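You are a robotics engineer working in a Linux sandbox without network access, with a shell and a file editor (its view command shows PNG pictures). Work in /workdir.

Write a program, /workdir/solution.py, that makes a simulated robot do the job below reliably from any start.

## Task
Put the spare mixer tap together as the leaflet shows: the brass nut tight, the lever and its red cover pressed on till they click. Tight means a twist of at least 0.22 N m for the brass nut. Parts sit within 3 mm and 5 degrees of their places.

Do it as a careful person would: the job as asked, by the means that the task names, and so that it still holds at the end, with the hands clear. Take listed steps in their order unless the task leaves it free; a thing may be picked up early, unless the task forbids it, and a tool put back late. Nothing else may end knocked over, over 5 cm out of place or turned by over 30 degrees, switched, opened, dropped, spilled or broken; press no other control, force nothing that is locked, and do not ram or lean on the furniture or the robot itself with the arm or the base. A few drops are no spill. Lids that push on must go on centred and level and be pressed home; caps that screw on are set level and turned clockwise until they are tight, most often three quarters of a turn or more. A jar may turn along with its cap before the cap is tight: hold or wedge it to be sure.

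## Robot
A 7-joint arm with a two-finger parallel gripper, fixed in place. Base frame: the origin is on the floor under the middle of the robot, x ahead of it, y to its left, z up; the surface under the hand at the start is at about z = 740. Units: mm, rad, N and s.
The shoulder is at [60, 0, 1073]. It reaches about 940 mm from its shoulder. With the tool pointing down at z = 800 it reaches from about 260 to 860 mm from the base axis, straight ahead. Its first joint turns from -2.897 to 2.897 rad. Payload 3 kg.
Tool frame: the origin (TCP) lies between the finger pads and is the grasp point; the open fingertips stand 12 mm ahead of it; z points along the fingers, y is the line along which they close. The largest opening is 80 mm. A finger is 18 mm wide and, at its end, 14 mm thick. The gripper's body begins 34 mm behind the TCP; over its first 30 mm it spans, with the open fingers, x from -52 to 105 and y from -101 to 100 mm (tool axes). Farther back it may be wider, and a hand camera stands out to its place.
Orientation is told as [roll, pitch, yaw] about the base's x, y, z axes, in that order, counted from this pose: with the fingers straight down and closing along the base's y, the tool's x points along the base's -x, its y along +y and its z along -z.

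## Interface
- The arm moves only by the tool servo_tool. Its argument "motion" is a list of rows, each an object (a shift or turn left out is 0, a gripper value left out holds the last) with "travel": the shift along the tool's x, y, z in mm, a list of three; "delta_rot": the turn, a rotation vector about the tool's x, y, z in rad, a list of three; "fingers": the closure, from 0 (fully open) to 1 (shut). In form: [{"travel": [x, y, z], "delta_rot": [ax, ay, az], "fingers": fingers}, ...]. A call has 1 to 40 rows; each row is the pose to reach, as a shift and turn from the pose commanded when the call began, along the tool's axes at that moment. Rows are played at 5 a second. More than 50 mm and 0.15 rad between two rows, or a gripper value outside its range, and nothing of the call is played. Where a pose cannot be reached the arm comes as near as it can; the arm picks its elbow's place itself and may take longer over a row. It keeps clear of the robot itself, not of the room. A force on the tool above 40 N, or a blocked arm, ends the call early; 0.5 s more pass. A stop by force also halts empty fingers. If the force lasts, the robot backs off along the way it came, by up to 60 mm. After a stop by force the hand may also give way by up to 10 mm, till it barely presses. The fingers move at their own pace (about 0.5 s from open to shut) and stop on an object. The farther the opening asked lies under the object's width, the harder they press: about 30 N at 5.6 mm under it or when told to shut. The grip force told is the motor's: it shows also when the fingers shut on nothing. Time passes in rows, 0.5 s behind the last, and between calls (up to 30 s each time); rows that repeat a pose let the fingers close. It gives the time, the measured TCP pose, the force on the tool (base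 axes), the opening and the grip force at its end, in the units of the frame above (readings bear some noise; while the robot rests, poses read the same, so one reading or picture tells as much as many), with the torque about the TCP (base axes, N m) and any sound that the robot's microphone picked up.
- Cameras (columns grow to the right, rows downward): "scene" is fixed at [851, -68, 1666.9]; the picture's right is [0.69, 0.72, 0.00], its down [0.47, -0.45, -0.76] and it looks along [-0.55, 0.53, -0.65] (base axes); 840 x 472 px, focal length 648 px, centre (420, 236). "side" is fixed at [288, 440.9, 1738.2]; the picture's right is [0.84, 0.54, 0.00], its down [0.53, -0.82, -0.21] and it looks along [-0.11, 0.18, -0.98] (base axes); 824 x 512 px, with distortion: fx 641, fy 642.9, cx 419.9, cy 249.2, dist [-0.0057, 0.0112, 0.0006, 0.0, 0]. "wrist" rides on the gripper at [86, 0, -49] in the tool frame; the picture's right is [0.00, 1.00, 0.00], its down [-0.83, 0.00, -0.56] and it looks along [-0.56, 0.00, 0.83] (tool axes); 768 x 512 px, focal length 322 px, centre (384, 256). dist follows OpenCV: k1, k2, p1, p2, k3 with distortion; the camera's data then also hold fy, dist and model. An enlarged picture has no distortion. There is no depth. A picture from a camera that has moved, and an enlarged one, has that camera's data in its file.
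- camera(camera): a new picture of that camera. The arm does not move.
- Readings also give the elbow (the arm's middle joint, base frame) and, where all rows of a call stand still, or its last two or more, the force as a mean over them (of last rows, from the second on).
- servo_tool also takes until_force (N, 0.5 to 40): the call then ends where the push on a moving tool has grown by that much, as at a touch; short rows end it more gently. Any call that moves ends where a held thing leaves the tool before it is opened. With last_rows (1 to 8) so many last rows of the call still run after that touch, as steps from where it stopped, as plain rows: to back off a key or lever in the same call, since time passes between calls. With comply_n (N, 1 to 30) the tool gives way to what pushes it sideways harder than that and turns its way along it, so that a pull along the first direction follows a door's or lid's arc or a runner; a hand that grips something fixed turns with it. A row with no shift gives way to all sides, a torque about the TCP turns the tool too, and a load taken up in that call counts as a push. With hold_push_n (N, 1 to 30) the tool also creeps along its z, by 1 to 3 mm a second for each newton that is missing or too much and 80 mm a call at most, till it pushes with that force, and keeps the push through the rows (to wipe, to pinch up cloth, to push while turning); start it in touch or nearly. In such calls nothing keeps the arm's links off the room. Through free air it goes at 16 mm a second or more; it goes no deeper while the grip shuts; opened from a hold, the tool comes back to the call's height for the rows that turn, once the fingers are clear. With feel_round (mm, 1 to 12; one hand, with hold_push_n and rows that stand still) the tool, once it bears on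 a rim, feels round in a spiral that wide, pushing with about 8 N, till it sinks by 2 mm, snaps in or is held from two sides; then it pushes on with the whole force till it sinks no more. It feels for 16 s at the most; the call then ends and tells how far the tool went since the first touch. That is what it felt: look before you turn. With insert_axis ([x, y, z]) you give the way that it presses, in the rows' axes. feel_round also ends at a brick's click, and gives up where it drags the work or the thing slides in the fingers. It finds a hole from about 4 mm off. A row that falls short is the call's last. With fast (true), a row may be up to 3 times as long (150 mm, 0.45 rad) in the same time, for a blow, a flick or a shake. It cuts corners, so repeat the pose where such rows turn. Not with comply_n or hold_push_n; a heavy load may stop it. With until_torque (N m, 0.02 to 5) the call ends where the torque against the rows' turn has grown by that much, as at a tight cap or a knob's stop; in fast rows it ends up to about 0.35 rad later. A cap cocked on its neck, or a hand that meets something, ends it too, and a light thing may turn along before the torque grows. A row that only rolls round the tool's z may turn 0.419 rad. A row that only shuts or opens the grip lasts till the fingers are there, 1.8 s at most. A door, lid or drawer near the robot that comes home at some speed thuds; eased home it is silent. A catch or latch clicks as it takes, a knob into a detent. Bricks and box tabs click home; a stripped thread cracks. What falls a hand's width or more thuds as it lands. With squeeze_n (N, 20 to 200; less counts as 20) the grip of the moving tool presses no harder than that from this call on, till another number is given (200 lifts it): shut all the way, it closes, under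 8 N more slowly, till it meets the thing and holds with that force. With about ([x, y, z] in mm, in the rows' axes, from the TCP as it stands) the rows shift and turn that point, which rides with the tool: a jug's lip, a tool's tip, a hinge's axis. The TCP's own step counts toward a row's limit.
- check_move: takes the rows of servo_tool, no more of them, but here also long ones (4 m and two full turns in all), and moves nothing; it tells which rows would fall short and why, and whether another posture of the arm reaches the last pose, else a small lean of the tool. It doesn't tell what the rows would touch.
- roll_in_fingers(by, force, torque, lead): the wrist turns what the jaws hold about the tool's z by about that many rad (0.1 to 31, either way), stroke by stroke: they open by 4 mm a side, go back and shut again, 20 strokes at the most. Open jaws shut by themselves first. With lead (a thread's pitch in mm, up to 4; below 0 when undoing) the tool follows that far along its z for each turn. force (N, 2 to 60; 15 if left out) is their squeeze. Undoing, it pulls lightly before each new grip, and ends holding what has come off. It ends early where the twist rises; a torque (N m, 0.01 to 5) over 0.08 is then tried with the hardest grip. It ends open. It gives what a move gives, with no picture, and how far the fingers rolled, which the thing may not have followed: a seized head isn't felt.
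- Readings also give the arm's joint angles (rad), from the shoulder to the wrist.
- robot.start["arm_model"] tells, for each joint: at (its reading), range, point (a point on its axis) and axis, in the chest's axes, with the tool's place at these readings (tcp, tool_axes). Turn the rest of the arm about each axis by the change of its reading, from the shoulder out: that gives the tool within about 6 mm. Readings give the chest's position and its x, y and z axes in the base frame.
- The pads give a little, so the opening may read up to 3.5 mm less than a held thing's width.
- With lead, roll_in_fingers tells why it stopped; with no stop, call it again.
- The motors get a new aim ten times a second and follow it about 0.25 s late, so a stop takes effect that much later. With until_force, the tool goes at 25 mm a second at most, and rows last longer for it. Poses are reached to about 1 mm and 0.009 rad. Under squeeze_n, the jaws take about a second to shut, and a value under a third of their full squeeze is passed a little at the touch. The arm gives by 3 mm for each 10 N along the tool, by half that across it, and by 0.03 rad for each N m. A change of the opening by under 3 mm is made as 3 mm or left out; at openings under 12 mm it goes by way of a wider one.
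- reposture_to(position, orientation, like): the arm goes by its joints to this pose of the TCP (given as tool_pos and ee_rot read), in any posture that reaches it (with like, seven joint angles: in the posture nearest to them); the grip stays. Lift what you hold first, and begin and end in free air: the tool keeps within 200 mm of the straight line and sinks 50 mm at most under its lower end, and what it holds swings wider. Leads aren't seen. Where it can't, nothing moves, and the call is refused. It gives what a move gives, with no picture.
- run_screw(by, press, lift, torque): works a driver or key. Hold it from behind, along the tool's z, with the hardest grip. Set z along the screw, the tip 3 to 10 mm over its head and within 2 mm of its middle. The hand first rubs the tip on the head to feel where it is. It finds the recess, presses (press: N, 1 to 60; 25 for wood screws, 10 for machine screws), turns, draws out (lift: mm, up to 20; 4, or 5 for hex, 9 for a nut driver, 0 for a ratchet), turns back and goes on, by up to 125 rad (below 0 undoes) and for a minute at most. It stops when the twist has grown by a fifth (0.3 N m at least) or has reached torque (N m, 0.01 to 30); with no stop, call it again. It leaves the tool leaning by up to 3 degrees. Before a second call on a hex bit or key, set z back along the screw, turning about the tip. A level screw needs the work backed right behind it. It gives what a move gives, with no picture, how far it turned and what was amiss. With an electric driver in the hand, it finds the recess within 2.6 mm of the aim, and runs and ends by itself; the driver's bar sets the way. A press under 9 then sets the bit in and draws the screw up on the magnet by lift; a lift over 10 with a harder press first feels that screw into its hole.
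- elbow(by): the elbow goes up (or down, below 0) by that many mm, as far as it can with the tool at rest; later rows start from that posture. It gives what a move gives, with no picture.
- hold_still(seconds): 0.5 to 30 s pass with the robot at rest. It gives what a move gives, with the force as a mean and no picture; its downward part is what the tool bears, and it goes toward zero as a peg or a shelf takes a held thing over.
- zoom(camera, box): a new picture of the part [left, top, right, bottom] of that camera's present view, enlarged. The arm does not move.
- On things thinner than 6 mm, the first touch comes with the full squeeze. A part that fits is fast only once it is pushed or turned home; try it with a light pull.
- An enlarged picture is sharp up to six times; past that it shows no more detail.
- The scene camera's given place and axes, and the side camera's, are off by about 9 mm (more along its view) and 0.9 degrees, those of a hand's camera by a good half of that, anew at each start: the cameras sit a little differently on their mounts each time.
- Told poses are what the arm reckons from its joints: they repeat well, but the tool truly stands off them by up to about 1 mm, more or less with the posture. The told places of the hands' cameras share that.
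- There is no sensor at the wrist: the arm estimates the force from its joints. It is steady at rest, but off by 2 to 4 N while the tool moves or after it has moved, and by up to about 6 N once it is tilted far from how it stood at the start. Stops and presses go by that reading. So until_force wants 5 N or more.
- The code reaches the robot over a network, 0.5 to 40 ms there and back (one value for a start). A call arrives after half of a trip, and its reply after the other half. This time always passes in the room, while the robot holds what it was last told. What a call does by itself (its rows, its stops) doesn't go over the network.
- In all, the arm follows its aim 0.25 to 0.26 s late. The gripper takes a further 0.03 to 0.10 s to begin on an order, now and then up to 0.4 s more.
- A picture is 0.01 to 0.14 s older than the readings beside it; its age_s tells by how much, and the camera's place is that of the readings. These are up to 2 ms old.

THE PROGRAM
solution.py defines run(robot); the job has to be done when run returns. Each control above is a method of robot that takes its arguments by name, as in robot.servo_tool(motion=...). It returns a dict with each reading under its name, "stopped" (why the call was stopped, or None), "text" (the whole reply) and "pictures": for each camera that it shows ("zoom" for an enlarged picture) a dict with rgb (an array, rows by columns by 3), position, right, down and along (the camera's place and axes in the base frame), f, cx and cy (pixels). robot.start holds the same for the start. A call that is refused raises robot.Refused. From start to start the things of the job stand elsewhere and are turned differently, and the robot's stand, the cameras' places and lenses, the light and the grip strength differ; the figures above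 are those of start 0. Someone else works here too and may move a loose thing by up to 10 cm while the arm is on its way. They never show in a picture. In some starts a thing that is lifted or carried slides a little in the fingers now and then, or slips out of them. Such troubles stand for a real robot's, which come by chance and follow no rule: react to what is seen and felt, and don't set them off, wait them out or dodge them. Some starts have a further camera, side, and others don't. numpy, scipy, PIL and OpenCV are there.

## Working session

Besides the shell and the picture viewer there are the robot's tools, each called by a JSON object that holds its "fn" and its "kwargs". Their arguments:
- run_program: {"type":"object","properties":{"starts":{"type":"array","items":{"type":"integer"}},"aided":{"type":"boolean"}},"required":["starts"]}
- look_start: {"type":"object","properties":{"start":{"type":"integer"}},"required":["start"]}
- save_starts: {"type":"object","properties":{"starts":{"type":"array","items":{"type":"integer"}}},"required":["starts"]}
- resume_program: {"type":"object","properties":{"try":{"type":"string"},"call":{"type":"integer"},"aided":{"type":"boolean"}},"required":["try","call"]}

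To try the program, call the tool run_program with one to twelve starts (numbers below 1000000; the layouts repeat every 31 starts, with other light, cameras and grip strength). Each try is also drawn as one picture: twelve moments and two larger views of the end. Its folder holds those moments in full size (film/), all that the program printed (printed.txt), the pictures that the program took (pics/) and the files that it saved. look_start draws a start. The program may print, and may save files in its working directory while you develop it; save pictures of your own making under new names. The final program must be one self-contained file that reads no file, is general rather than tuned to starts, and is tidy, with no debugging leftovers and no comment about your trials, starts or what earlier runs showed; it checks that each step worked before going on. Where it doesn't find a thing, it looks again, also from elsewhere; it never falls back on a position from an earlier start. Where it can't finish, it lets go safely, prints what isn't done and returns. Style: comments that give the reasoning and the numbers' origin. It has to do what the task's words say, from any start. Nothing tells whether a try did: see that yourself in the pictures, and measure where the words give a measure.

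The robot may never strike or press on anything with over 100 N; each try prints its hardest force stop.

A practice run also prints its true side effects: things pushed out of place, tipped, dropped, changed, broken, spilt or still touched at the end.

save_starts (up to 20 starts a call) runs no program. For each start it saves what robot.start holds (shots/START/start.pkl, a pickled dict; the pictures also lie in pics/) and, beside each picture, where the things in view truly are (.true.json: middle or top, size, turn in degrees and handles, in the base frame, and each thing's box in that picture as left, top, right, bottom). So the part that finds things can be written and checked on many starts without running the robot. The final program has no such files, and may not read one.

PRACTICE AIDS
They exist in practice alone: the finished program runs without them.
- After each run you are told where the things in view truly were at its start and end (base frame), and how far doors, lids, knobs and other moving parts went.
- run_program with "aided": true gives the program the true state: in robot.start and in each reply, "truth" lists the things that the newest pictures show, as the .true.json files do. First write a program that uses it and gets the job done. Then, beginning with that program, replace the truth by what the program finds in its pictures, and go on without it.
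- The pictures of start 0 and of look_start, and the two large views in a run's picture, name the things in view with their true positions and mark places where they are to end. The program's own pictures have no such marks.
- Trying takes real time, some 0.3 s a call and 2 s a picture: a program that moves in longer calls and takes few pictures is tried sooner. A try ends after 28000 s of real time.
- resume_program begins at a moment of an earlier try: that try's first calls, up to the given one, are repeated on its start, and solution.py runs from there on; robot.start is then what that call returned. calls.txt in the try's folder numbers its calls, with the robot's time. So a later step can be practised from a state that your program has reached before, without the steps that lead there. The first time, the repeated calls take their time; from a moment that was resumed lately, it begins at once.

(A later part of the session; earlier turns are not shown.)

```bash
cd /workdir; ls; wc -l src/*.py; cat src/f_find.py
```

```text
bak
cal.pkl
data.pkl
dev.py
ed.py
exp
h.py
he0.npy
he9.npy
lg.sh
m8.pkl
marg.py
mk.sh
mkcal.py
mkdata.py
mkfinal.py
mont.py
pics
refine.py
runs
shots
solution.py
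src
start0
t1.py
t10.py
t11.py
t12.py
t13.py
t14.py
t15.py
t16.py
t17.py
t18.py
t19.py
t2.py
t20.py
t21.py
t22.py
t23.py
t24.py
t25.py
t26.py
t27.py
t28.py
t29.py
t3.py
t30.py
t31.py
t32.py
t33.py
t34.py
t35.py
t36.py
t37.py
t38.py
t39.py
t4.py
t40.py
t41.py
t42.py
t43.py
t44.py
t45.py
t46.py
t47.py
t48.py
t49.py
t5.py
t50.py
t51.py
t52.py
t53.py
t54.py
t55.py
t56.py
t57.py
t58.py
t59.py
t6.py
t60.py
t61.py
t62.py
t63.py
t64.py
t65.py
t66.py
t67.py
t68.py
t69.py
t7.py
t70.py
t71.py
t72.py
t73.py
t74.py
t75.py
t76.py
t77.py
t78.py
t79.py
t8.py
t80.py
t9.py
tab.py
   120 src/a_base.py
   254 src/b_shapes.py
   299 src/c_vision.py
    24 src/d_find0.py
   172 src/e_arm.py
   362 src/f_find.py
   257 src/g_plan.py
   543 src/h_job.py
  2031 total


# ----------------------------------------------------------------------------------------- finding things

VERBOSE = False  #DBG
def some(items, count):
    return items[np.linspace(0, len(items) - 1, count).astype(int)]


def disc(width):
    return cv2.getStructuringElement(cv2.MORPH_ELLIPSE, (int(width) | 1,) * 2)


def apart(shape, one, other):
    """How far two poses of a shape lie apart, in mm. A turn about its own axis counts only if it shows."""
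    points = np.array([shape.middle, (0, 0, 0)])
    return float(np.linalg.norm(one(points) - other(points), axis=1).max())


def marks(shape, rest, count=48):
    """Points where the shape at rest shows its colour (weight over 0), and points just beside it."""
    points, rise = rest(shape.points), shape.normals @ rest.R[2]
    on_top = (rise > 0.7) & ~shape.hides(shape.points, rest.inv()(Z * 5000))
    own = np.flatnonzero(np.where(shape.stuff == 'chrome', on_top, rise > -0.5))    # chrome sides mirror the bench
    beside = (points[own][:, None] + ring(8) * 11).reshape(-1, 3)
    clear = some(np.flatnonzero(cKDTree(points[:, :2]).query(beside[:, :2])[0] > 6), count)
    stuffs = shape.stuff[np.r_[some(own, count), own[clear // 8]]]
    # In a slanted view a tall thing's sides cover some of the points beside it, so these count for less.
    against = 1.0 if 'chrome' in stuffs else min(1.0, 25 / np.ptp(points[:, 2]))
    return np.vstack([points[some(own, count)], beside[clear]]), stuffs, np.repeat([1, -against], count) / count


def stands_out(views, shape, pose):
    """Whether a view shows other colours round the shape than its own.

    That holds for 0.8 or more of the points round a part, and for about 0.4 round a patch of a leaflet.
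    """
    points, stuffs, weights = marks(shape, Pose(pose.R))
    beside = [(s, pose.t + points[(stuffs == s) & (weights < 0)]) for s in set(stuffs[weights < 0])]
    return any(np.concatenate([v.shows(p) * (1 - v.likeness(s, p)) for s, p in beside]).mean() > 0.6 for v in views)


class Chart:
    """The views laid over a grid round the tap, layer by layer. A thing's colour gathers where it truly is."""
    STEP = 3.0
    CORNER, CELLS = np.array([-720.0, -450.0, 0.0]), (480, 290, 42)     # in the tap's axes

    def __init__(self, views, tap):
        self.views, self.frame = views, tap.at_height(TABLE) @ Pose(t=self.CORNER)
        self.floor = self.frame(np.moveaxis(np.indices(self.CELLS[:2] + (1,)), 0, -1)[:, :, 0] * self.STEP)
        self.unexplained = [v.open_pixels().copy() for v in views]
        self.stacks = {}

    def to_pixel(self, view, layer):
        """The homography from one layer of the grid to a view."""
        grid = view.camera.inv() @ self.frame
        lens = np.array([[view.focal, 0, view.centre[0]], [0, view.focal, view.centre[1]], [0, 0, 1]])
        return lens @ np.c_[grid.R[:, 1], grid.R[:, 0], grid.t / self.STEP + grid.R[:, 2] * layer]

    def laid(self, images, layer):
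        """The sum of one image for each view, as they fall on a layer."""
        return sum(cv2.warpPerspective(image, self.to_pixel(view, layer), self.CELLS[1::-1],
                                       flags=cv2.INTER_LINEAR | cv2.WARP_INVERSE_MAP)
                   for view, image in zip(self.views, images))

    def layers(self, stuff):
        """Layer by layer, each cell's likeness to a material as a mean over the views that show the cell."""
        images = [np.dstack([v.likeness_map(stuff) * u, u]) for v, u in zip(self.views, self.unexplained)]
        for layer in range(self.CELLS[2]):
            sums = self.laid(images, layer)
            yield sums[..., 0] / np.maximum(sums[..., 1], 1.4)      # one view alone counts less

    def on_floor(self, stuff):
        return next(self.layers(stuff))

    def stack(self, stuff):
        """All layers, in whole per cent to save memory."""
        if stuff not in self.stacks:
            self.stacks[stuff] = np.dstack([np.rint(100 * layer).astype(np.uint8) for layer in self.layers(stuff)])
        return self.stacks[stuff]

    def explain(self, shape, pose):
        """Takes a known thing's pixels out, so that they aren't taken for another thing."""
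        stuffs = {'chrome' if s == 'white' else s for s in shape.stuff} - {'dark'}
        for view, unexplained in zip(self.views, self.unexplained):
            outline = np.zeros_like(unexplained)
            radius = int(4 * view.focal / np.linalg.norm(pose.t - view.camera.t)) + 1
            for pixel in np.clip(view.project(pose(shape.points)), -99, 9999).astype(int):
                cv2.circle(outline, pixel.tolist(), radius, 1, -1)
            unexplained[(outline > 0) & (sum(view.likeness_map(s) for s in stuffs) > 0.2)] = 0
        self.stacks = {}

    def blank(self, cells):
        """Takes out the pixels that fall on these cells of the floor."""
        for view, unexplained in zip(self.views, self.unexplained):
            mask = cv2.warpPerspective(cells.astype(np.uint8), self.to_pixel(view, 0), unexplained.shape[::-1])
            unexplained[mask > 0] = 0

    def candidates(self, shape, rests, yaws, count):
        """The poses at which the shape's colours fit best. `rests` holds (pose at rest, mask of allowed cells)."""
        strides = np.array([self.CELLS[1] * self.CELLS[2], self.CELLS[2], 1])
        found = []
        for rest, allowed in rests:
            points, stuffs, weights = marks(shape, rest)
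            lead = np.argmin(np.linalg.norm(points - np.median(points[weights > 0], 0), axis=1) + 99 * (weights < 0))
            layer = round(points[lead, 2] / self.STEP)
            seeds = np.argwhere((self.stack(stuffs[lead])[:, :, layer] > 30) & allowed)
            for yaw in yaws if len(seeds) else []:
                steps = np.rint((points - points[lead]) @ turn(Z * yaw).T / self.STEP).astype(int) @ strides
                cells = seeds @ strides[:2] + layer
                score = sum(self.stack(stuff).take(cells + step, mode='clip') * (weight / 100)
                            for stuff, step, weight in zip(stuffs, steps, weights))
                for _ in range(count):
                    best = np.argmax(score)
                    spot = standing(np.r_[seeds[best] * self.STEP, 0], yaw) @ Pose(t=-points[lead] * [1, 1, 0])
                    found.append((score[best], self.frame @ spot @ rest))
                    score[np.linalg.norm(seeds - seeds[best], axis=1) * self.STEP < 15] = -1
        kept = []
        for score, pose in sorted(found, key=lambda f: -f[0]):
            if len(kept) < count and score > 0.2 and all(apart(shape, pose, k) > 14 for _, k in kept):
                kept.append((score, pose))
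        return kept

    def best(self, shape, rests, yaws, spread, others=(), least=0.45):
        """The candidate whose edges and colours both fit best, as (quality, pose); None if none fits.

        Things that are there match 0.53 to 0.9 of their edges, chance matches up to 0.43.
        """
        found = []
        for score, pose in self.candidates(shape, rests, yaws, 8):
            if found and max(f[0] for f in found) > 0.7 + score / 2:
                break
            views = [v for v in self.views if v.shows(pose(some(shape.points, 60))).mean() > 0.5]
            views = sorted(views, key=lambda v: np.linalg.norm(v.camera.t - pose.t))[:4]
            if views:
                pose, edges = fit(views, shape, pose, spread, turn(Z * pose.yaw), 3 + 1.2 * spread[0], others)
                if VERBOSE: print('   cand', round(score, 2), pose.t, round(pose.tilt, 2), round(edges, 2), colour_match(views, shape, pose, others), len(views))  #DBG
                if edges > least and (colour_match(views, shape, pose, others) or 0) > 0.5:
                    found.append((edges + score / 2, pose))
        return max(found, key=lambda f: f[0], default=None)


class Part:
    """One part of the kit. `pose` is None while its place isn't known."""

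    def __init__(self, name):
        self.name, self.shape, self.recipe = name, SHAPES[name], RECIPES[name]
        self.pose, self.fitted = None, False
        self.failed = []        # tool poses from which the fingers didn't get it
        self.round = name not in ('spout', 'lever')
        self.lost = False       # once it has gone missing, it may lie any way up
        self.hub = self.shape.points[self.shape.points[:, 0] > -30]     # all of it but a pipe or a handle
        foot = self.shape.points[self.shape.points[:, 2] < 0.5]
        self.topples = np.arctan2(foot[:, 1].max(), self.shape.middle[2])       # the tilt past which it falls over

    def top(self, pose):
        """Its direction that points up when it stands. The spout tips from its hub on to its nozzle."""
        return pose.R @ turn(Y * 0.26 * (self.name == 'spout')) @ Z

    def tipped(self, pose):
        return angle_between(self.top(pose), Z)

    def flipped(self, pose):
        """The pose in which its hub fills the same place the other way up."""
        return pose @ Pose(turn(X * np.pi), Z * self.hub[:, 2].max())

    def settled(self, pose):
        """Where it ends up when it is let go in a pose that is nearly upright."""
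        R = turn_onto(self.top(pose), Z) @ pose.R
        return Pose(R, (*pose.t[:2], TABLE - (self.shape.points @ R[2]).min()))

    def rests(self, upset):
        """The ways it may rest, as (axes, height of what it rests on): as set out or, if `upset`, after a fall."""
        if self.name == 'spout' and not upset:
            # It tips more or less where one end is on the board. On its side, the nozzle lies 0.1 rad lower.
            ways = [(turn(Y * -pitch), 0) for pitch in (0.19, 0.26)]
            ways += [(turn(Y * -pitch), BOARD_TOP) for pitch in (0, 0.26, 0.35)]
            return ways + [(turn(Y * -0.1) @ turn(X * roll), 0) for roll in (np.pi / 2, -np.pi / 2)]
        if self.name == 'spout':
            return [(turn(Y * -pitch) @ turn(X * roll), height) for roll in (1.57, -1.57, 0.5, -0.5, 3.14)
                    for pitch, height in ((-0.1, 0), (0.15, BOARD_TOP), (0.3, RAIL_TOP))]
        if self.shape.size[2] < 6:
            tilts = [turn(0.3 * way) for way in ring(8)] if upset else [np.eye(3)]
            return [(R, height) for R in tilts for height in ((0,) if upset else (0, BOARD_TOP, RAIL_TOP))]
        rolls = (np.pi, np.pi / 2, -np.pi / 2)[:2 if self.round else 3] if upset else (0,)
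        return [(turn(X * roll), height) for roll in rolls for height in (0, BOARD_TOP)]


class Bench:
    """What stands where."""
    # Things that are hard to mistake come first; each one found is no longer mistaken for a later one.
    SEARCH_ORDER = ('slip ring', 'base seal', 'dome cover', 'cartridge', 'spout', 'lever', 'plinth ring')

    def __init__(self, tap):
        self.tap = tap
        self.parts = [Part(name) for name in LEAFLET]
        self.fixed, self.leaflets, self.clutter = [(BODY, tap)], np.zeros((0, 3)), np.zeros((0, 3))

    def missing(self):
        return [p.name for p in self.parts if p.pose is None]

    def on_tap(self, part):
        return part.pose is not None and np.linalg.norm((part.pose.t - self.tap.t)[:2]) < 25

    def things(self, without=()):
        return self.fixed + [(p.shape, p.pose) for p in self.parts if p.pose is not None and p not in without]

    def survey(self, views):
        """Finds the loose parts afresh, but for those that were examined from close by. Gives the parts sought."""
        chart = Chart(views, self.tap)
        loose = [p for p in self.parts if p.pose is None or not (p.lost or self.on_tap(p))]
        for part in loose:
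            part.pose = None
        self.fixed = [(BODY, self.tap)]
        wood = chart.on_floor('bench') + chart.on_floor('dark')
        on_bench = (cv2.blur(wood, (41, 41)) > 0.4) & (np.linalg.norm(chart.floor[..., :2], axis=-1) < 960)
        free = on_bench & ~self.find_leaflets(chart)
        # No part covers a disc of 75, so a grey patch that does is furniture beyond the bench's edge.
        grey, unseen = chart.on_floor('chrome') > 0.4, chart.laid(chart.unexplained, 0) < 0.5
        slabs = cv2.morphologyEx((grey | unseen).astype(np.uint8), cv2.MORPH_OPEN, disc(75 / chart.STEP)) * grey
        chart.blank(cv2.dilate(slabs, disc(7)))
        for shape, pose in self.things():
            chart.explain(shape, pose)
        for shape, yaws, spread in ((BOARD, np.arange(-0.8, 0.8, 0.05), [5, 5, 0, 0, 0, 0.05]),
                                    (POT, [0], [8, 8, 0, 0, 0, 0])):
            found = chart.best(shape, [(Pose(), free)], yaws, spread, least=0.3)    # nothing else has their looks
            if found:
                self.fixed.append((shape, found[1]))
        self.fixed += [(KNOB, pose) for score, pose in chart.candidates(KNOB, [(Pose(), free)], [0], 3) if score > 0.62]
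        support = Relief(np.vstack([pose(shape.points) for shape, pose in self.fixed])).under(chart.floor, 16) - TABLE
        order = sorted(loose, key=lambda p: ((self.SEARCH_ORDER + (p.name,)).index(p.name), p.lost))
        for upset, part in itertools.product((False, True), order):
            if part.pose is None:
                self.find_part(chart, part, upset, free, support)
        # Whatever else isn't bare bench, or wasn't seen, counts as 30 high: the tallest of the other kit's flat parts.
        strange = cv2.morphologyEx((chart.on_floor('bench') < 0.25).astype(np.uint8), cv2.MORPH_OPEN, np.ones((4, 4)))
        cells = chart.floor[strange > 0]
        known = cKDTree(np.vstack([pose(shape.points)[:, :2] for shape, pose in self.things()]))
        self.clutter = cells[np.isinf(known.query(cells[:, :2], distance_upper_bound=35)[0])] + Z * 30
        return loose

    def find_leaflets(self, chart):
        """Notes the leaflets as obstacles; gives the cells that they cover. They are 265 high and lean 0.44 rad."""
        grey = chart.on_floor('chrome') > 0.4
        seen = chart.laid(chart.unexplained, 0) > 0.5
        # Behind a leaflet's foot there is no bare bench, and the foot is longer than the lever.
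        shown, bare = (np.cumsum(c[:, ::-1], 1)[:, ::-1] for c in (seen, chart.on_floor('bench') > 0.5))
        paper = (grey & (bare < 0.2 * shown)) | ~seen
        paper = cv2.morphologyEx(paper.astype(np.uint8), cv2.MORPH_OPEN, np.ones((47, 3)))
        paper = cv2.morphologyEx(cv2.dilate(paper, np.ones((1, 7))) * grey, cv2.MORPH_OPEN, np.ones((13, 3)))
        paper = np.maximum.accumulate((paper > 0) & (self.tap.inv()(chart.floor)[..., 1] > 0), 1)
        chart.blank(cv2.dilate(paper.astype(np.uint8), disc(5)))
        # Seen from aside, a leaflet's top covers bench beyond its ends. There the border of the paper runs steeply.
        first = np.where(paper.any(1), paper.argmax(1), -1)
        even = maximum_filter(first, 7) + maximum_filter(-first, 7) <= 2
        columns = np.flatnonzero(maximum_filter(even & (first >= 0), 7))
        feet = chart.floor[columns, first[columns]]
        feet = feet[self.tap.inv()(feet)[:, 1] < 310]
        upward = Z + np.tan(0.44) * self.tap.R[:, 1]
        self.leaflets = (feet[:, None] + np.outer(np.arange(0, 270, 4.0), upward)).reshape(-1, 3)
        return paper

    def find_part(self, chart, part, upset, free, support):
        rests = []
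        for R, height in part.rests(upset):
            rest = Pose(R, Z * (height - (part.hub @ R[2]).min()))
            rests.append((rest, free & (support > height - 3) if part.name != 'spout' else free))
        turnable = not part.round or (upset and part.shape.size[2] > 6)
        yaws = np.arange(72) * np.pi / 36 if turnable else [0]
        if part.name == 'spout' or upset:
            spread = [5, 5, 4, 0.15, 0.12, 0.08]
        else:
            spread = [3, 3, 1.5, 0.01, 0.01, 0.06 * turnable]
        found = chart.best(part.shape, rests, yaws, spread, self.things()[:1])
        if not found and upset:         # it may lean on something; a closer look will tell
            found = next(iter(chart.candidates(part.shape, rests, yaws, 1)), None)
            part.lost = True
        print('FOUND', part.name, upset, found and (round(found[0], 2), found[1].t, round(found[1].tilt, 2)))  #DBG
        if found:
            part.pose = found[1]
            chart.explain(part.shape, part.pose)
            self.rest(part)

    def tell_way_up(self, part, rough, views):
        """From afar the ways that a part may lie look alike. This tries them all on enlarged views."""
        middle, others = rough(part.shape.middle), self.things([part])
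        floor = Relief(np.vstack([pose(shape.points) for shape, pose in self.fixed])).under(middle, 6)
        floor = floor if floor < TABLE + RAIL_TOP + 1 else TABLE

        def weigh(guess):
            pose, edges = fit(views, part.shape, guess, [4, 4, 2.5, 0.13, 0.13, 0.15], np.eye(3), 10, others)
            sunk = TABLE - pose(part.shape.points)[:, 2].min()      # the wrong way up, it fits a step too low
            colours = stands_out(views, part.shape, pose) and colour_match(views, part.shape, pose, others)
            if VERBOSE: print('   way', round(guess.tilt, 2), pose.t, round(pose.tilt, 2), round(edges, 2), colour_match(views, part.shape, pose, others), round(sunk, 1))  #DBG
            return plain_match(edges, colours), edges - 0.04 * max(0.0, sunk - 0.5), pose

        def resting(axes):
            return Pose(axes, (*(middle - axes @ part.shape.middle)[:2], floor - (part.hub @ axes[2]).min()))

        found = [weigh(rough)]
        for R in [R for upset in (False, True) for R, height in part.rests(upset) if height == 0]:
            rolls = part.round and abs(R[2, 2]) < 0.5
            found += [weigh(resting(turn(Z * yaw) @ R)) for yaw in (TURNS if rolls else [rough.yaw])]
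        if part.round and max(f[1] for f in found) < 0.63:      # it may lean on something
            found += [weigh(resting(turn(tilt * way))) for tilt in (0.7, np.pi - 0.7) for way in ring(8)]
        if part.shape.size[2] > 6:
            twin = part.flipped(max(found, key=lambda f: f[1])[2])
            found += [weigh(Pose(turn(Z * yaw) @ twin.R, twin.t)) for yaw in ((0,) if part.round else (-0.2, 0, 0.2))]
        print('WAYS', part.name, [(int(k), round(float(e), 2), round(p.tilt, 2), p(part.shape.middle).round().tolist()) for k, e, p in sorted(found, key=lambda f: -f[1] - f[0])[:4]])  #DBG
        plain, _, pose = max(found, key=lambda f: f[:2])
        part.pose = pose if plain else None
        if plain:
            self.rest(part)

    def rest(self, part):
        """Sets an upright part exactly on what is under it: pictures tell the height worse than the bench does."""
        if part.pose.tilt < 0.06 and not self.on_tap(part):
            foot = part.pose(part.shape.points[part.shape.points[:, 2] < 0.5])
            under = Relief(np.vstack([pose(shape.points) for shape, pose in self.fixed])).under(foot, 4)
            drop = part.pose.t[2] - np.percentile(under, 85)
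            if abs(drop) < 9:
                part.pose = standing(part.pose.t - Z * drop, part.pose.yaw)

    def relief(self, without=(), more=()):
        """All that stands on the bench, without some parts and with some more (shape, pose)."""
        clutter = self.clutter
        for part in without:
            if part.pose is not None:
                distance = cKDTree(part.pose(part.shape.points)).query(clutter, distance_upper_bound=45)[0]
                clutter = clutter[distance > 45]
        points = [pose(shape.points) for shape, pose in self.things(without) + list(more)]
        return Relief(np.vstack(points + [self.leaflets, clutter]))


class Relief:
    """The height of all that stands on the bench. What clears it can also be lifted straight up."""
    CELL, HALF = 2.0, 620

    def __init__(self, points):
        heights = np.full((2 * self.HALF, 2 * self.HALF), TABLE, np.float32)
        np.maximum.at(heights, self.cells(points), points[:, 2])
        self.maps = {0: cv2.morphologyEx(heights, cv2.MORPH_CLOSE, np.ones((3, 3)))}       # fills in between points

    def cells(self, points):
        cells = np.clip(np.rint(points[..., :2] / self.CELL).astype(int) + self.HALF, 0, 2 * self.HALF - 1)
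        return cells[..., 0], cells[..., 1]

    def under(self, points, margin):
        """The greatest height within a margin round each point."""
        if margin not in self.maps:
            self.maps[margin] = cv2.dilate(self.maps[0], disc(2 * margin / self.CELL))
        return self.maps[margin][self.cells(points)]

    def gap(self, points, margin):
        return (points[..., 2] - self.under(points, margin)).min(-1)

    def room(self, points):
        """How far each point lies from the nearest thing, seen from above."""
        if 'room' not in self.maps:
            bare = (self.maps[0] < TABLE + 3).astype(np.uint8)
            self.maps['room'] = cv2.distanceTransform(bare, cv2.DIST_L2, 5) * self.CELL
        return self.maps['room'][self.cells(points)]
```

```bash
cd /workdir; cat src/h_job.py
```

```text
# ----------------------------------------------------------------------------------------------- the job

TOUCH = 6.0         # the force reading is off by up to 4 N while the arm moves
# Where the hand camera stands for a survey: bearing from the tap's, distance from the shoulder and, to see the
# bench's near edge, a swing to the side.
SURVEYS = (((0.49, 520), (0.35, 350), (0, 350), (0, 560), (-0.35, 350), (-0.49, 520)),
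           ((0.62, 380), (0.25, 600), (0.4, 270, -1.5), (0, 270), (-0.4, 270, 1.5), (-0.25, 600), (-0.66, 380)))
DROPPED = 3         # the first three rings fall the last of their way; the spout drives them home
CLICKING = ('lever', 'red cover')
FASTENED = ('brass nut',) + CLICKING
# Spout and lever swivel on the tap: where the fingers can pinch their far ends, and how far askew they may stay.
# These angles move their middles by 1.5 mm, half of what the task allows.
SWIVELS = {'spout': ((-160, 0, 84), 0.02), 'lever': ((-84, 0, 36), 0.04)}


class Job:
    def __init__(self, robot):
        self.robot, self.arm = robot, Arm(robot)
        self.bench = None
        self.step = 0
        self.part = self.grasp = self.held = None       # what the hand carries; `held` is its pose in the tool frame
        self.unseen = []        # the parts that the last search didn't find
        self.pending = None     # the step's part once it has left the hand, and whether it was mounted or lost

    @property
    def seat(self):
        """Where the present step's part belongs."""
        return self.bench.tap.shifted(Z * SEATS[self.step])

    # Looking

    def overlook(self, towards, radius, swing=0.0):
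        """Stands the hand 340 over the bench, which is above everything on it. The camera is 86 before the TCP."""
        outward = level(min(towards, LEFTMOST - 0.15))
        self.travel(hand_pose(SHOULDER * X + outward * (radius + 86) + Z * (TABLE + 340), swing), 80)

    def survey_pictures(self, towards, stands):
        pictures = []
        for angle, *stand in stands[::1 if wrap(bearing(self.arm.tool.t) - towards) > 0 else -1]:
            self.overlook(towards + angle, *stand)
            pictures.append(self.arm.picture((106, 0, 661, 370)))       # the box leaves out the fingers
        return pictures

    def examine(self, part, guess):
        """Tells from two sides how a part lies that may have fallen."""
        middle, views = guess(part.shape.middle), []
        radius = np.clip(np.linalg.norm((middle - SHOULDER)[:2]) - 170, 270, 600)
        for side in (-130, 130):
            self.overlook(bearing(middle) + side / radius, radius, -np.sign(side) * (radius == 270))
            views.append(self.arm.look_at(guess(part.shape.points), 25))
        self.bench.tell_way_up(part, guess, views)

    def find_tap(self):
        """Finds the tap's body, the hand camera's true place and then the parts."""
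        arm, scene = self.arm, self.robot.start['pictures']['scene']
        arm.leave_mast()
        guesses = post_candidates([View(scene, bench_colour([scene]))], (0, 0), 900)[:2]
        for towards in [bearing(g) for g in guesses] + [bearing(arm.tool.t) + angle for angle in (-0.6, 0.6)]:
            pictures = self.survey_pictures(towards, SURVEYS[0])
            arm.bench = bench_colour(pictures)
            views = [View(p, arm.bench, MOUNT) for p in pictures]
            for post in post_candidates(views, SHOULDER + level(towards) * 600, 350)[:2]:
                if self.measure_tap(post):
                    return self.take_stock(pictures)
        raise Trouble("the tap's body wasn't found")

    def measure_tap(self, post):
        arm = self.arm
        for swings, opening in (((-1.6, 0, 1.6), 56), ((2.6, 0.8, -1.0), 40)):
            views = []
            for swing in swings:
                self.travel(hand_pose(post + Z * 175, swing), 80)
                views.append(arm.look_at(post + np.vstack([ring(12) * 60, ring(12) * 22 + Z * POST_TOP]), 8))
            arm.grip(opening)
            fingers = arm.look((160, 310, 608, 512))
            mount, tap, quality = calibrate(views, fingers, standing(post, plate_yaw(views, post)))
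            print('TAP', tap.t, tap.yaw, quality, (MOUNT.inv() @ mount).t)  #DBG
            if quality > 0.55:      # a true match finds 0.7 of the edges or more, a false one about 0.35
                arm.mount, self.bench = mount, Bench(tap)
                return True
        return False

    def search(self):
        """Surveys the bench afresh; if a part doesn't show, from a second set of places too."""
        pictures = []
        for part in self.bench.parts:
            part.lost |= part.pose is None
        for stands in SURVEYS:
            pictures += self.survey_pictures(bearing(self.bench.tap.t), stands)
            self.take_stock(pictures)
            self.unseen = self.bench.missing()
            if not self.unseen:
                return

    def take_stock(self, pictures):
        for part in self.bench.survey([View(p, self.arm.bench, self.arm.mount) for p in pictures]):
            if part.lost and part.pose is not None and not self.bench.on_tap(part):
                guess, part.pose = part.pose, None
                self.examine(part, guess)

    def look_again(self, part):
        """Measures a part from close by, just before it is taken."""
        view = self.arm.look_at(part.pose(part.shape.points), 15)
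        tipped = part.pose.tilt > 0.06 or part.name == 'spout' or self.bench.on_tap(part)
        spread = [3, 3, 1.5, 0.05, 0.04, 0.04] if tipped else [4, 4, 0.4, 0, 0, 0.06 * (not part.round)]
        others = self.bench.things([part])
        pose, edges = fit([view], part.shape, part.pose, spread, turn(Z * part.pose.yaw), 10, others)
        colours = colour_match([view], part.shape, pose, others)
        print('AGAIN', part.name, pose.t, pose.t - part.pose.t, turn_of(pose.R @ part.pose.R.T), round(edges, 2), colours)  #DBG
        # An upright part shows 0.8 of its colour or more. Chrome on its side mirrors mostly bench, and shows half.
        if not plain_match(edges, colours, 0.35 if part.pose.tilt > 0.5 else 0.7):
            part.pose = None
            raise Trouble(f"the {part.name} isn't where it was")
        moved, part.pose = apart(part.shape, pose, part.pose), pose
        self.bench.rest(part)
        if moved > 7:
            raise Trouble(f'the {part.name} lies {moved:.0f} mm from where it was')

    def look_in_hand(self):
        """Measures how the part sits in the fingers. It can slide along the pads and turn between them."""
        arm, part = self.arm, self.part
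        guess = arm.tool @ self.held
        view = arm.look_at(guess(part.shape.points[part.shape.points[:, 0] > -90]), 12)
        sag = 0.06 if part.recipe.holds[0].offset else 0.008
        for spread, reach in (([1.5, 0.3, 1.2, sag, 0.05, 0.02], 6), ([5, 0.6, 5, 2 * sag, 0.2, 0.08], 15)):
            pose, edges = fit([view], part.shape, guess, spread, arm.tool.R, reach)
            print('HELD', part.name, (pose.t - guess.t) @ arm.tool.R, turn_of(pose.R @ guess.R.T) @ arm.tool.R * 57.3, round(edges, 2))  #DBG
            if edges > 0.55:
                self.held = arm.tool.inv() @ pose
                return
        raise Trouble(f"the {part.name} doesn't show in the fingers as it should")

    def look_on_tap(self, part, from_here):
        """Looks for the step's part on the tap and notes its pose, or None. True if it sits in its seat."""
        arm, tap, seat, others = self.arm, self.bench.tap, self.seat, self.bench.things([part])
        highest = max(part.recipe.entry, SEATS[self.step])
        both = np.vstack([pose(part.shape.points) for pose in (seat, tap.shifted(Z * (highest + 3)))])

        def match(views, guess, spread, reach):
            pose, edges = fit(views, part.shape, guess, spread + [0.06 * (not part.round)], tap.R, reach, others)
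            colours = colour_match(views, part.shape, pose, others)
            print('SEAT', part.name, len(views), pose.t - seat.t, turn_of(pose.R @ seat.R.T) * 57.3, round(edges, 2), colours)  #DBG
            sunk = pose.t[2] < seat.t[2] - 2.2        # then the edges are those of the part below
            return (edges if plain_match(edges, colours) and not sunk else 0), pose

        def seated(views, guesses, spread, reach):
            quality, pose = max((match(views, guess, spread, reach) for guess in guesses), key=lambda m: m[0])
            part.pose = pose if quality else None
            turned = 0 if part.round else abs(wrap(pose.yaw - seat.yaw))        # up to 0.15 it can be lined up
            return quality > 0 and pose.tilt < 0.07 and turned < 0.15 and np.linalg.norm(pose.t - seat.t) < 2.2

        # Straight sides match at any height. So where the hand felt it stop short, that guess competes.
        short = part.pose is not None and 2.5 < part.pose.t[2] - seat.t[2] < 12
        home = [seat] + [part.pose] * bool(short), [0.5, 0.5, 1.0, 0.015, 0.015], 4 if part.round else 8
        if from_here and seated([arm.look_at(seat(part.shape.points), 12)], *home):
            return True
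        views = []
        for swing in (-0.9, 0.9):
            self.travel(hand_pose(tap.t + Z * (highest + 88), swing), 80)
            views.append(arm.look_at(both, 12))
        if seated(views, *home):
            return True
        on_the_way = [tap.shifted(Z * height) for height in np.arange(highest, SEATS[self.step], -7)]
        if part.round:      # it may also hang askew on what should have guided it
            on_the_way += [Pose(turn(0.7 * way), tap.t + Z * (part.recipe.entry - 3)) for way in ring(8)]
        return part.pose is None and seated(views, on_the_way, [2.5, 2.5, 3.5, 0.12, 0.12], 10)

    # Moving

    def holding(self):
        """The pads give by up to 3.5 mm."""
        squeezing = self.arm.reply['gripper_force'] > 10
        return squeezing and max(2.0, self.grasp.width - 5) < self.arm.opening < self.grasp.width + 4

    def check_hold(self):
        if self.part is not None and not self.holding():
            raise Trouble(f'the {self.part.name} slipped in the fingers')

    def safe_height(self, goal):
        """The lowest height at which hand and load pass over everything on the way to a pose."""
        start = self.arm.tool
        if self.bench is None:
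            return max(start.t[2], goal.t[2])
        points, lowest = np.vstack([finger_points(opening)[::3] for opening in (20, 80)]), TABLE
        if self.part is not None:
            points = np.vstack([points, self.held(self.part.shape.points[::3])])
        elif np.linalg.norm((goal.t - start.t)[:2]) > 30:
            lowest = TABLE + 130        # over any loose thing, also one that was moved unseen
        relief = self.bench.relief([self.part] if self.part else [])
        flat = [p.at_height(0) for p in (start, goal)]
        return max(lowest, *(14 - relief.gap(np.vstack([p(points), hand_points(p)]), 14)
                             for p in flat[:1] + poses_between(*flat, 20, 0.12)))

    def cross(self, goal, opening):
        """Goes up, across and down to a pose in free air. True if the arm gets there."""
        arm, safe, corners = self.arm, self.safe_height(goal), []
        for end in (arm.tool, goal):
            # Far out the arm doesn't reach the height of the way's other end. Then the way slants.
            heights = np.arange(max(arm.tool.t[2], goal.t[2]), safe, -10)
            height = next((h for h in heights if reachable(end.at_height(h))), safe)
            corners += [end.at_height(height)] * int(height > end.t[2] + 1)
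        arm.go(*corners, goal, stride=42 if self.part is None else 30, opening=opening)
        self.check_hold()
        if arm.stopped:
            raise Trouble('the hand met something on its way')
        there = np.linalg.norm(goal.t - arm.tool.t) < 8 and np.linalg.norm(turn_of(goal.R @ arm.tool.R.T)) < 0.04
        arm.raise_elbow(always=not there)
        return there

    def travel(self, goal, opening=None):
        """A joint may come to its end on the way. Then the arm tries again, at last by way of an easy posture."""
        if self.cross(goal, opening) or self.cross(goal, opening):
            return
        self.cross(hand_pose(SHOULDER * X + level(bearing(goal.t)) * 520 + Z * (TABLE + 200), swing_of(goal)), opening)
        if not self.cross(goal, opening):
            raise Trouble("the arm doesn't get to where it has to")

    def approach(self, goal, stride=5.0, force=TOUCH):
        """Goes straight to a pose, slowly, till it is there or touches. Gives the way that is left."""
        self.arm.go(goal, stride=stride, spin=0.05, until_force=force)
        self.check_hold()
        return float(np.linalg.norm(goal.t - self.arm.tool.t))

    def take(self, part, grasp):
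        arm = self.arm
        part.failed.append(part.pose @ grasp.tool)
        self.travel(part.failed[-1] @ Pose(t=Z * -HOVER), grasp.opening)
        self.look_again(part)
        tool = part.pose @ grasp.tool
        arm.go(tool @ Pose(t=Z * -45), stride=8)
        self.grasp, amiss = grasp, 'met something on their way to'
        if self.approach(tool @ Pose(t=Z * -3)) < 3:
            arm.settle(tool, 0.6, until_force=TOUCH)
            for _ in range(2):
                if arm.stopped or arm.force[2] > 4:     # fingertips that rest on something would scrape as they shut
                    arm.shift(Z * 1.5)
                arm.grip(0, squeeze_n=60)       # under a limit the jaws shut slowly
                if not arm.stopped:
                    break
            amiss = None if self.holding() else "didn't get hold of"
        if amiss:
            self.let_go()
            part.pose = part.pose if self.bench.on_tap(part) else None
            raise Trouble(f'the fingers {amiss} the {part.name}')
        self.part, self.held, part.failed = part, grasp.tool.inv(), []
        self.held.t[[0, 2]] = arm.tool.inv()(part.pose.t)[[0, 2]]       # the fingers centre it only along their line
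        arm.shift(Z * 16, stride=5, until_force=20)
        self.check_hold()
        if arm.stopped:
            self.let_go(part.pose)
            raise Trouble(f"the {part.name} doesn't come free")

    def let_go(self, pose=None):
        """Opens the fingers and draws the hand back along its axis; `pose` is where a held part is left."""
        arm = self.arm
        opening = max(self.grasp.opening, arm.opening + 6 * (self.part is not None))
        arm.grip(opening)
        if arm.stopped:
            arm.shift(Z * 2)
            arm.grip(opening)
        if self.part is not None:
            self.part.pose, self.part = pose, None
        arm.go(arm.tool @ Pose(t=Z * -HOVER), stride=15)

    def set_down(self, pose):
        part, tool = self.part, pose @ self.held.inv()
        self.travel(tool.shifted(Z * 25))
        if self.approach(tool.shifted(Z * 3), stride=3) < 1.5 and not self.arm.stopped:
            self.approach(tool.shifted(Z * -3), stride=1.2)     # the bench is hard, and a stop comes 0.25 s late
        pose = self.arm.tool @ self.held
        self.arm.shift(Z * 1.5)         # takes the touch's force off, so that the fingertips don't scrape as they open
        # Unless it stands, or is the spout laid on its side, it may roll or topple and has to be looked for again.
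        lies_still = part.name == 'spout' and abs(pose.tilt - np.pi / 2) < 0.25
        self.let_go(part.settled(pose) if part.tipped(pose) < 0.35 else pose if lies_still else None)

    def put_aside(self):
        """Empties the hand after some trouble. What is still between the fingers is set down on a bare place."""
        arm, part = self.arm, self.part
        if part is None:
            return
        if arm.opening > 2:
            relief = self.bench.relief([part])
            self.grasp = Grasp(self.held.inv(), arm.opening, min(80, arm.opening + 16))
            spots = free_spots(relief, arm.tool.t, self.bench.tap)
            place = next(places(part, self.grasp, arm.tool.R @ self.held.R, spots, TURNS - bearing(arm.tool.t), relief),
                         None)
            try:
                if place is not None:
                    return self.set_down(place)
            except Trouble:
                pass
            if arm.opening > 2:
                arm.go(arm.tool.at_height(TABLE + 10), stride=5, until_force=TOUCH)
        if part.name == LEAFLET[self.step] and np.linalg.norm((arm.tool.t - self.bench.tap.t)[:2]) < 90:
            self.pending = part, False
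        self.let_go()

    # Mounting

    def tool_for(self, height):
        """The tool pose that has the held part upright over the post, its bottom at this height."""
        pose = self.bench.tap.shifted(Z * height)
        if self.part.round:
            R = self.arm.tool.R @ self.held.R
            pose = Pose(turn_onto(R[:, 2], Z) @ R, pose.t)
        return pose @ self.held.inv()

    def height_of_part(self):
        return (self.arm.tool @ self.held).t[2] - self.bench.tap.t[2]

    def lower_on(self):
        """Lowers the held part on to the tap till it is home or as far as the hand can follow it."""
        arm, part, recipe = self.arm, self.part, self.part.recipe
        self.travel(at_tap(part, self.grasp, self.bench.tap, recipe.over + 14))
        end, arm.clicked = max(recipe.release, SEATS[self.step] - 3), False
        # The finger inside the seal lands on the post's top about when the seal is on, so only a look will tell.
        entered = recipe.entry + (1.2 if recipe.holds[0].offset else -2.5)
        for attempt in range(4):
            self.look_in_hand()
            if angle_between(self.held.axis, -Z) > 0.25:
                raise Trouble(f'the {part.name} has turned in the fingers')
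            arm.settle(self.tool_for(recipe.over + 5), 1.0)
            if recipe.entry < recipe.over:
                self.approach(self.tool_for(recipe.entry + 4))
            if self.height_of_part() < recipe.entry + 8:
                arm.settle(self.tool_for(recipe.entry + 3))
                self.approach(self.tool_for(max(end, recipe.entry - 7)), stride=1.5)
            if attempt > 1 and self.height_of_part() > entered:
                arm.play([arm.tool] * 2, hold_push_n=8, feel_round=2.5)
                self.check_hold()
            print('ENTRY', part.name, self.height_of_part(), arm.force)  #DBG
            if self.height_of_part() < entered:
                # A part that rubs, or that meets a ring which hangs on the post, needs a firmer push.
                for force in (TOUCH, 15):
                    if self.height_of_part() > max(end, SEATS[self.step]) + (0 if force == TOUCH else 5.5) + 1:
                        self.approach(self.tool_for(end), stride=4 if force == TOUCH else 2, force=force)
                print('DOWN', part.name, self.height_of_part(), arm.force)  #DBG
                return
            arm.go(self.tool_for(recipe.over + 10), stride=4)
        raise Trouble(f"the {part.name} doesn't go on")

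    def push_down(self, ring_pose):
        """Frees a ring that has cocked on the post: the fingers straddle the post and press the ring's high side."""
        post = self.bench.tap.t
        swing = wrap(2 * (heading(ring_pose.axis) + np.pi / 2 - bearing(post))) / 2
        above = hand_pose(post + Z * (POST_TOP + 20), swing)
        self.travel(above.shifted(Z * 15), 46)
        self.arm.settle(above, 0.6)
        self.approach(above.shifted(Z * -50), stride=3, force=10)       # till the hand's face is 4 over the post
        self.arm.go(above.shifted(Z * 40), stride=10)

    def centre_on_nut(self, height):
        """Opens the fingers, turns them back and stands the hand true over the post."""
        arm = self.arm
        arm.grip(self.grasp.opening)
        arm.unwind()
        arm.raise_elbow()
        arm.settle(hand_pose(self.bench.tap.t + Z * (height + self.part.recipe.heights[0]), swing_of(arm.tool)), 0.6)

    def twist_nut(self):
        """One stroke with the hardest grip. Gives the twist that the nut held against it, in N m.

        Joint friction scatters the readings by 0.07 N m, so many are taken, the first with open fingers for a zero.
        The pads slip in jerks, and the nut keeps the twist of their peaks: hence the upper quartile.
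        """
        arm = self.arm
        self.centre_on_nut(SEATS[self.step])
        zero = np.mean(arm.wind(8))
        arm.grip(0, squeeze_n=200)
        torques = arm.wind(20)
        twist = np.percentile(torques, 75) - zero
        arm.grip(self.grasp.opening)
        print('TWIST', twist, zero, torques)  #DBG
        return twist

    def tighten(self):
        """Screws the nut down its three turns of 1.5 pitch, and proves the twist with some room over 0.22 N m."""
        arm, rolled, stiff = self.arm, 0.0, False
        if np.linalg.norm(self.held.t[:2]) > 1.2:
            self.centre_on_nut(self.height_of_part())
        while rolled < 30 and not stiff:
            if rolled:
                self.centre_on_nut(SEATS[self.step] + max(0, 18 - rolled) * 1.5 / (2 * np.pi))
            arm.note(self.robot.roll_in_fingers(by=max(4, 18 - rolled), force=20, torque=0.3, lead=1.5))
            rolled += max(1, arm.reply['fingers rolled'])
            stiff = 'twist' in str(arm.stopped)
            if stiff and rolled < 10:       # it sits askew on the thread
                arm.note(self.robot.roll_in_fingers(by=-rolled - 3, force=20, lead=-1.5))
                self.centre_on_nut(self.height_of_part())
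                self.let_go(arm.tool @ self.held)
                raise Trouble('the brass nut jams on its thread')
        # A weak grip slips at little over 0.3 N m; then the roll's stop at that twist stands as the proof.
        if not any(self.twist_nut() > 0.28 for _ in range(4)) and not stiff:
            self.let_go(self.seat)
            raise Stuck("the brass nut doesn't get tight")

    def line_up(self, part):
        """Pinches a spout or lever that stands askew into line. True if it had to."""
        arm, (end, slack) = self.arm, SWIVELS[part.name]
        askew = part.pose is None or abs(wrap(part.pose.yaw - self.seat.yaw)) > slack
        part.pose = self.seat
        if askew:
            tool = self.seat @ Pose(fingers_down(np.pi), end)
            self.travel(tool.shifted(Z * HOVER), 80)
            if self.approach(tool) < 3:
                arm.grip(0, squeeze_n=20)
            pinched = 14 < arm.opening < 23         # the pipe is 19.6 wide, the handle 17.8
            arm.grip(50 if pinched else 80)
            arm.shift(Z * HOVER, stride=15)
            print('PINCH', part.name, pinched)  #DBG
            if not pinched:
                raise Trouble(f"the {part.name} doesn't come into line")
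        return askew

    def press_top(self, part):
        """Presses on a part with the shut fingertips, a little harder than the 30 N that a push fit may take."""
        arm, tap = self.arm, self.bench.tap
        top = part.shape.points[part.shape.points[:, 0] > -10, 2].max() + SEATS[self.step]
        over = hand_pose(tap.t + Z * (top + 12))
        self.travel(over.shifted(Z * 20), 0)
        arm.settle(over.shifted(Z * 8), 0.6)
        arm.go(over.shifted(Z * -22), stride=1.2, until_force=33)       # the arm gives 1 mm for about 2 N
        arm.go(over.shifted(Z * HOVER), stride=10)

    def mount(self):
        arm, part = self.arm, self.part
        self.lower_on()
        if part.name == 'brass nut':
            self.tighten()
        for force in (15, 21, 28) if part.name in CLICKING else ():
            if not arm.clicked:
                arm.shift(Z * -18, stride=1, until_force=force)
        self.let_go(self.bench.tap.shifted(Z * max(self.height_of_part(), SEATS[self.step])))
        self.pending = part, True

    # The steps

    def next_move(self):
        """The part to take, its grasp, and the pose to set it down in or None to mount it."""
        bench, name = self.bench, LEAFLET[self.step]
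        for part in bench.parts:
            if bench.on_tap(part) and not part.fitted:
                relief = bench.relief([part])
                grasp = next(mounting_grasps(part, relief, bench.tap), None)
                plan = (grasp, None) if grasp else plan_move(part, relief, relief, bench.tap)
                if plan is None:
                    raise Stuck(f"the {part.name} hangs on the tap where the fingers can't take it")
                return (part, *plan)
        if bench.missing() == self.unseen and name not in self.unseen:
            try:
                return plan_step(bench, self.step)
            except Stuck:
                pass                # things may have been moved since they were seen
        self.search()
        if name in self.unseen:
            raise Stuck(f"the {name} wasn't found")
        return plan_step(bench, self.step)

    def clicked_home(self, part):
        """Sees to it that lever or cover has clicked. A weak grip can't push that hard, and a pinch may undo it."""
        if part.name == 'lever':
            self.look_on_tap(part, False)
        if part.name == 'lever' and self.line_up(part) or not self.arm.clicked:
            self.press_top(part)
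        if not self.arm.clicked:
            self.look_on_tap(part, False)       # so that it is taken afresh from where it is
        return self.arm.clicked

    def in_place(self, part, mounted):
        """Whether the step's part is in place, now that the hand has let it go on the tap or has lost it there."""
        if mounted and part.name in FASTENED:
            return part.name not in CLICKING or self.clicked_home(part)       # the nut's twist has told
        seated = self.look_on_tap(part, mounted)
        shown = part.pose
        if mounted and shown is None and part.recipe.entry - part.recipe.release > 20:
            seated = True       # the hand took it too far down its guide to come off, and it doesn't hang on the way
        elif mounted != (shown is not None):
            # It was only felt going on, or it is only seen there. It counts as on if it lies nowhere else.
            part.pose = None
            self.search()
            if part.pose is not None:
                return False
            self.unseen.remove(part.name)
            part.pose, seated = shown, seated or mounted
        cocked = not seated and self.step < DROPPED and self.bench.on_tap(part) and part.pose.tilt < 0.35
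        if cocked and 72 < part.pose.t[2] - TABLE < POST_TOP:
            self.push_down(part.pose)
            seated = self.look_on_tap(part, True)
            if part.pose is None:
                return True
        if seated and part.name == 'spout':
            self.line_up(part)
        if seated:
            return part.name not in FASTENED
        # A ring that hangs out of the fingers' reach is driven home by the spout.
        return self.step < DROPPED and part.pose is not None and part.pose.t[2] < TABLE + 76

    def do_step(self):
        """Works at the present step till its part is in place."""
        troubles = 0
        for _ in range(30):
            try:
                self.put_aside()
                done = self.pending and self.in_place(*self.pending)
                pending, self.pending = self.pending, None
                if done:
                    pending[0].fitted, pending[0].pose = True, self.seat
                    return
                part, grasp, place = self.next_move()
                print('=====', self.step, part.name, 'mount' if place is None else place.t, grasp.tool.t, grasp.opening)  #DBG
                self.take(part, grasp)
                if place is None:
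                    self.mount()
                else:
                    self.set_down(place)
            except Trouble as trouble:
                print('TROUBLE', trouble)  #DBG
                troubles += 1
                if troubles == 12:
                    raise
        raise Stuck(f"the {LEAFLET[self.step]} doesn't come to sit in its place")

    def stand_clear(self):
        """Leaves the hand empty, open and well over the bench."""
        try:
            self.put_aside()
            self.arm.shift(Z * max(0.0, TABLE + 340 - self.arm.tool.t[2]), stride=20)
        except (Trouble, self.robot.Refused) as trouble:
            print(f"The hand isn't clear: {trouble}.")


def run(robot):
    job = Job(robot)
    try:
        job.find_tap()
        for job.step in range(len(LEAFLET)):
            job.do_step()
        print('The tap is put together.')
    except Exception as trouble:        # whatever the cause, the hand still has to let go safely
        print(f'Stopped: {trouble}. Not done: {", ".join(LEAFLET[job.step:])}.')
    job.stand_clear()
```

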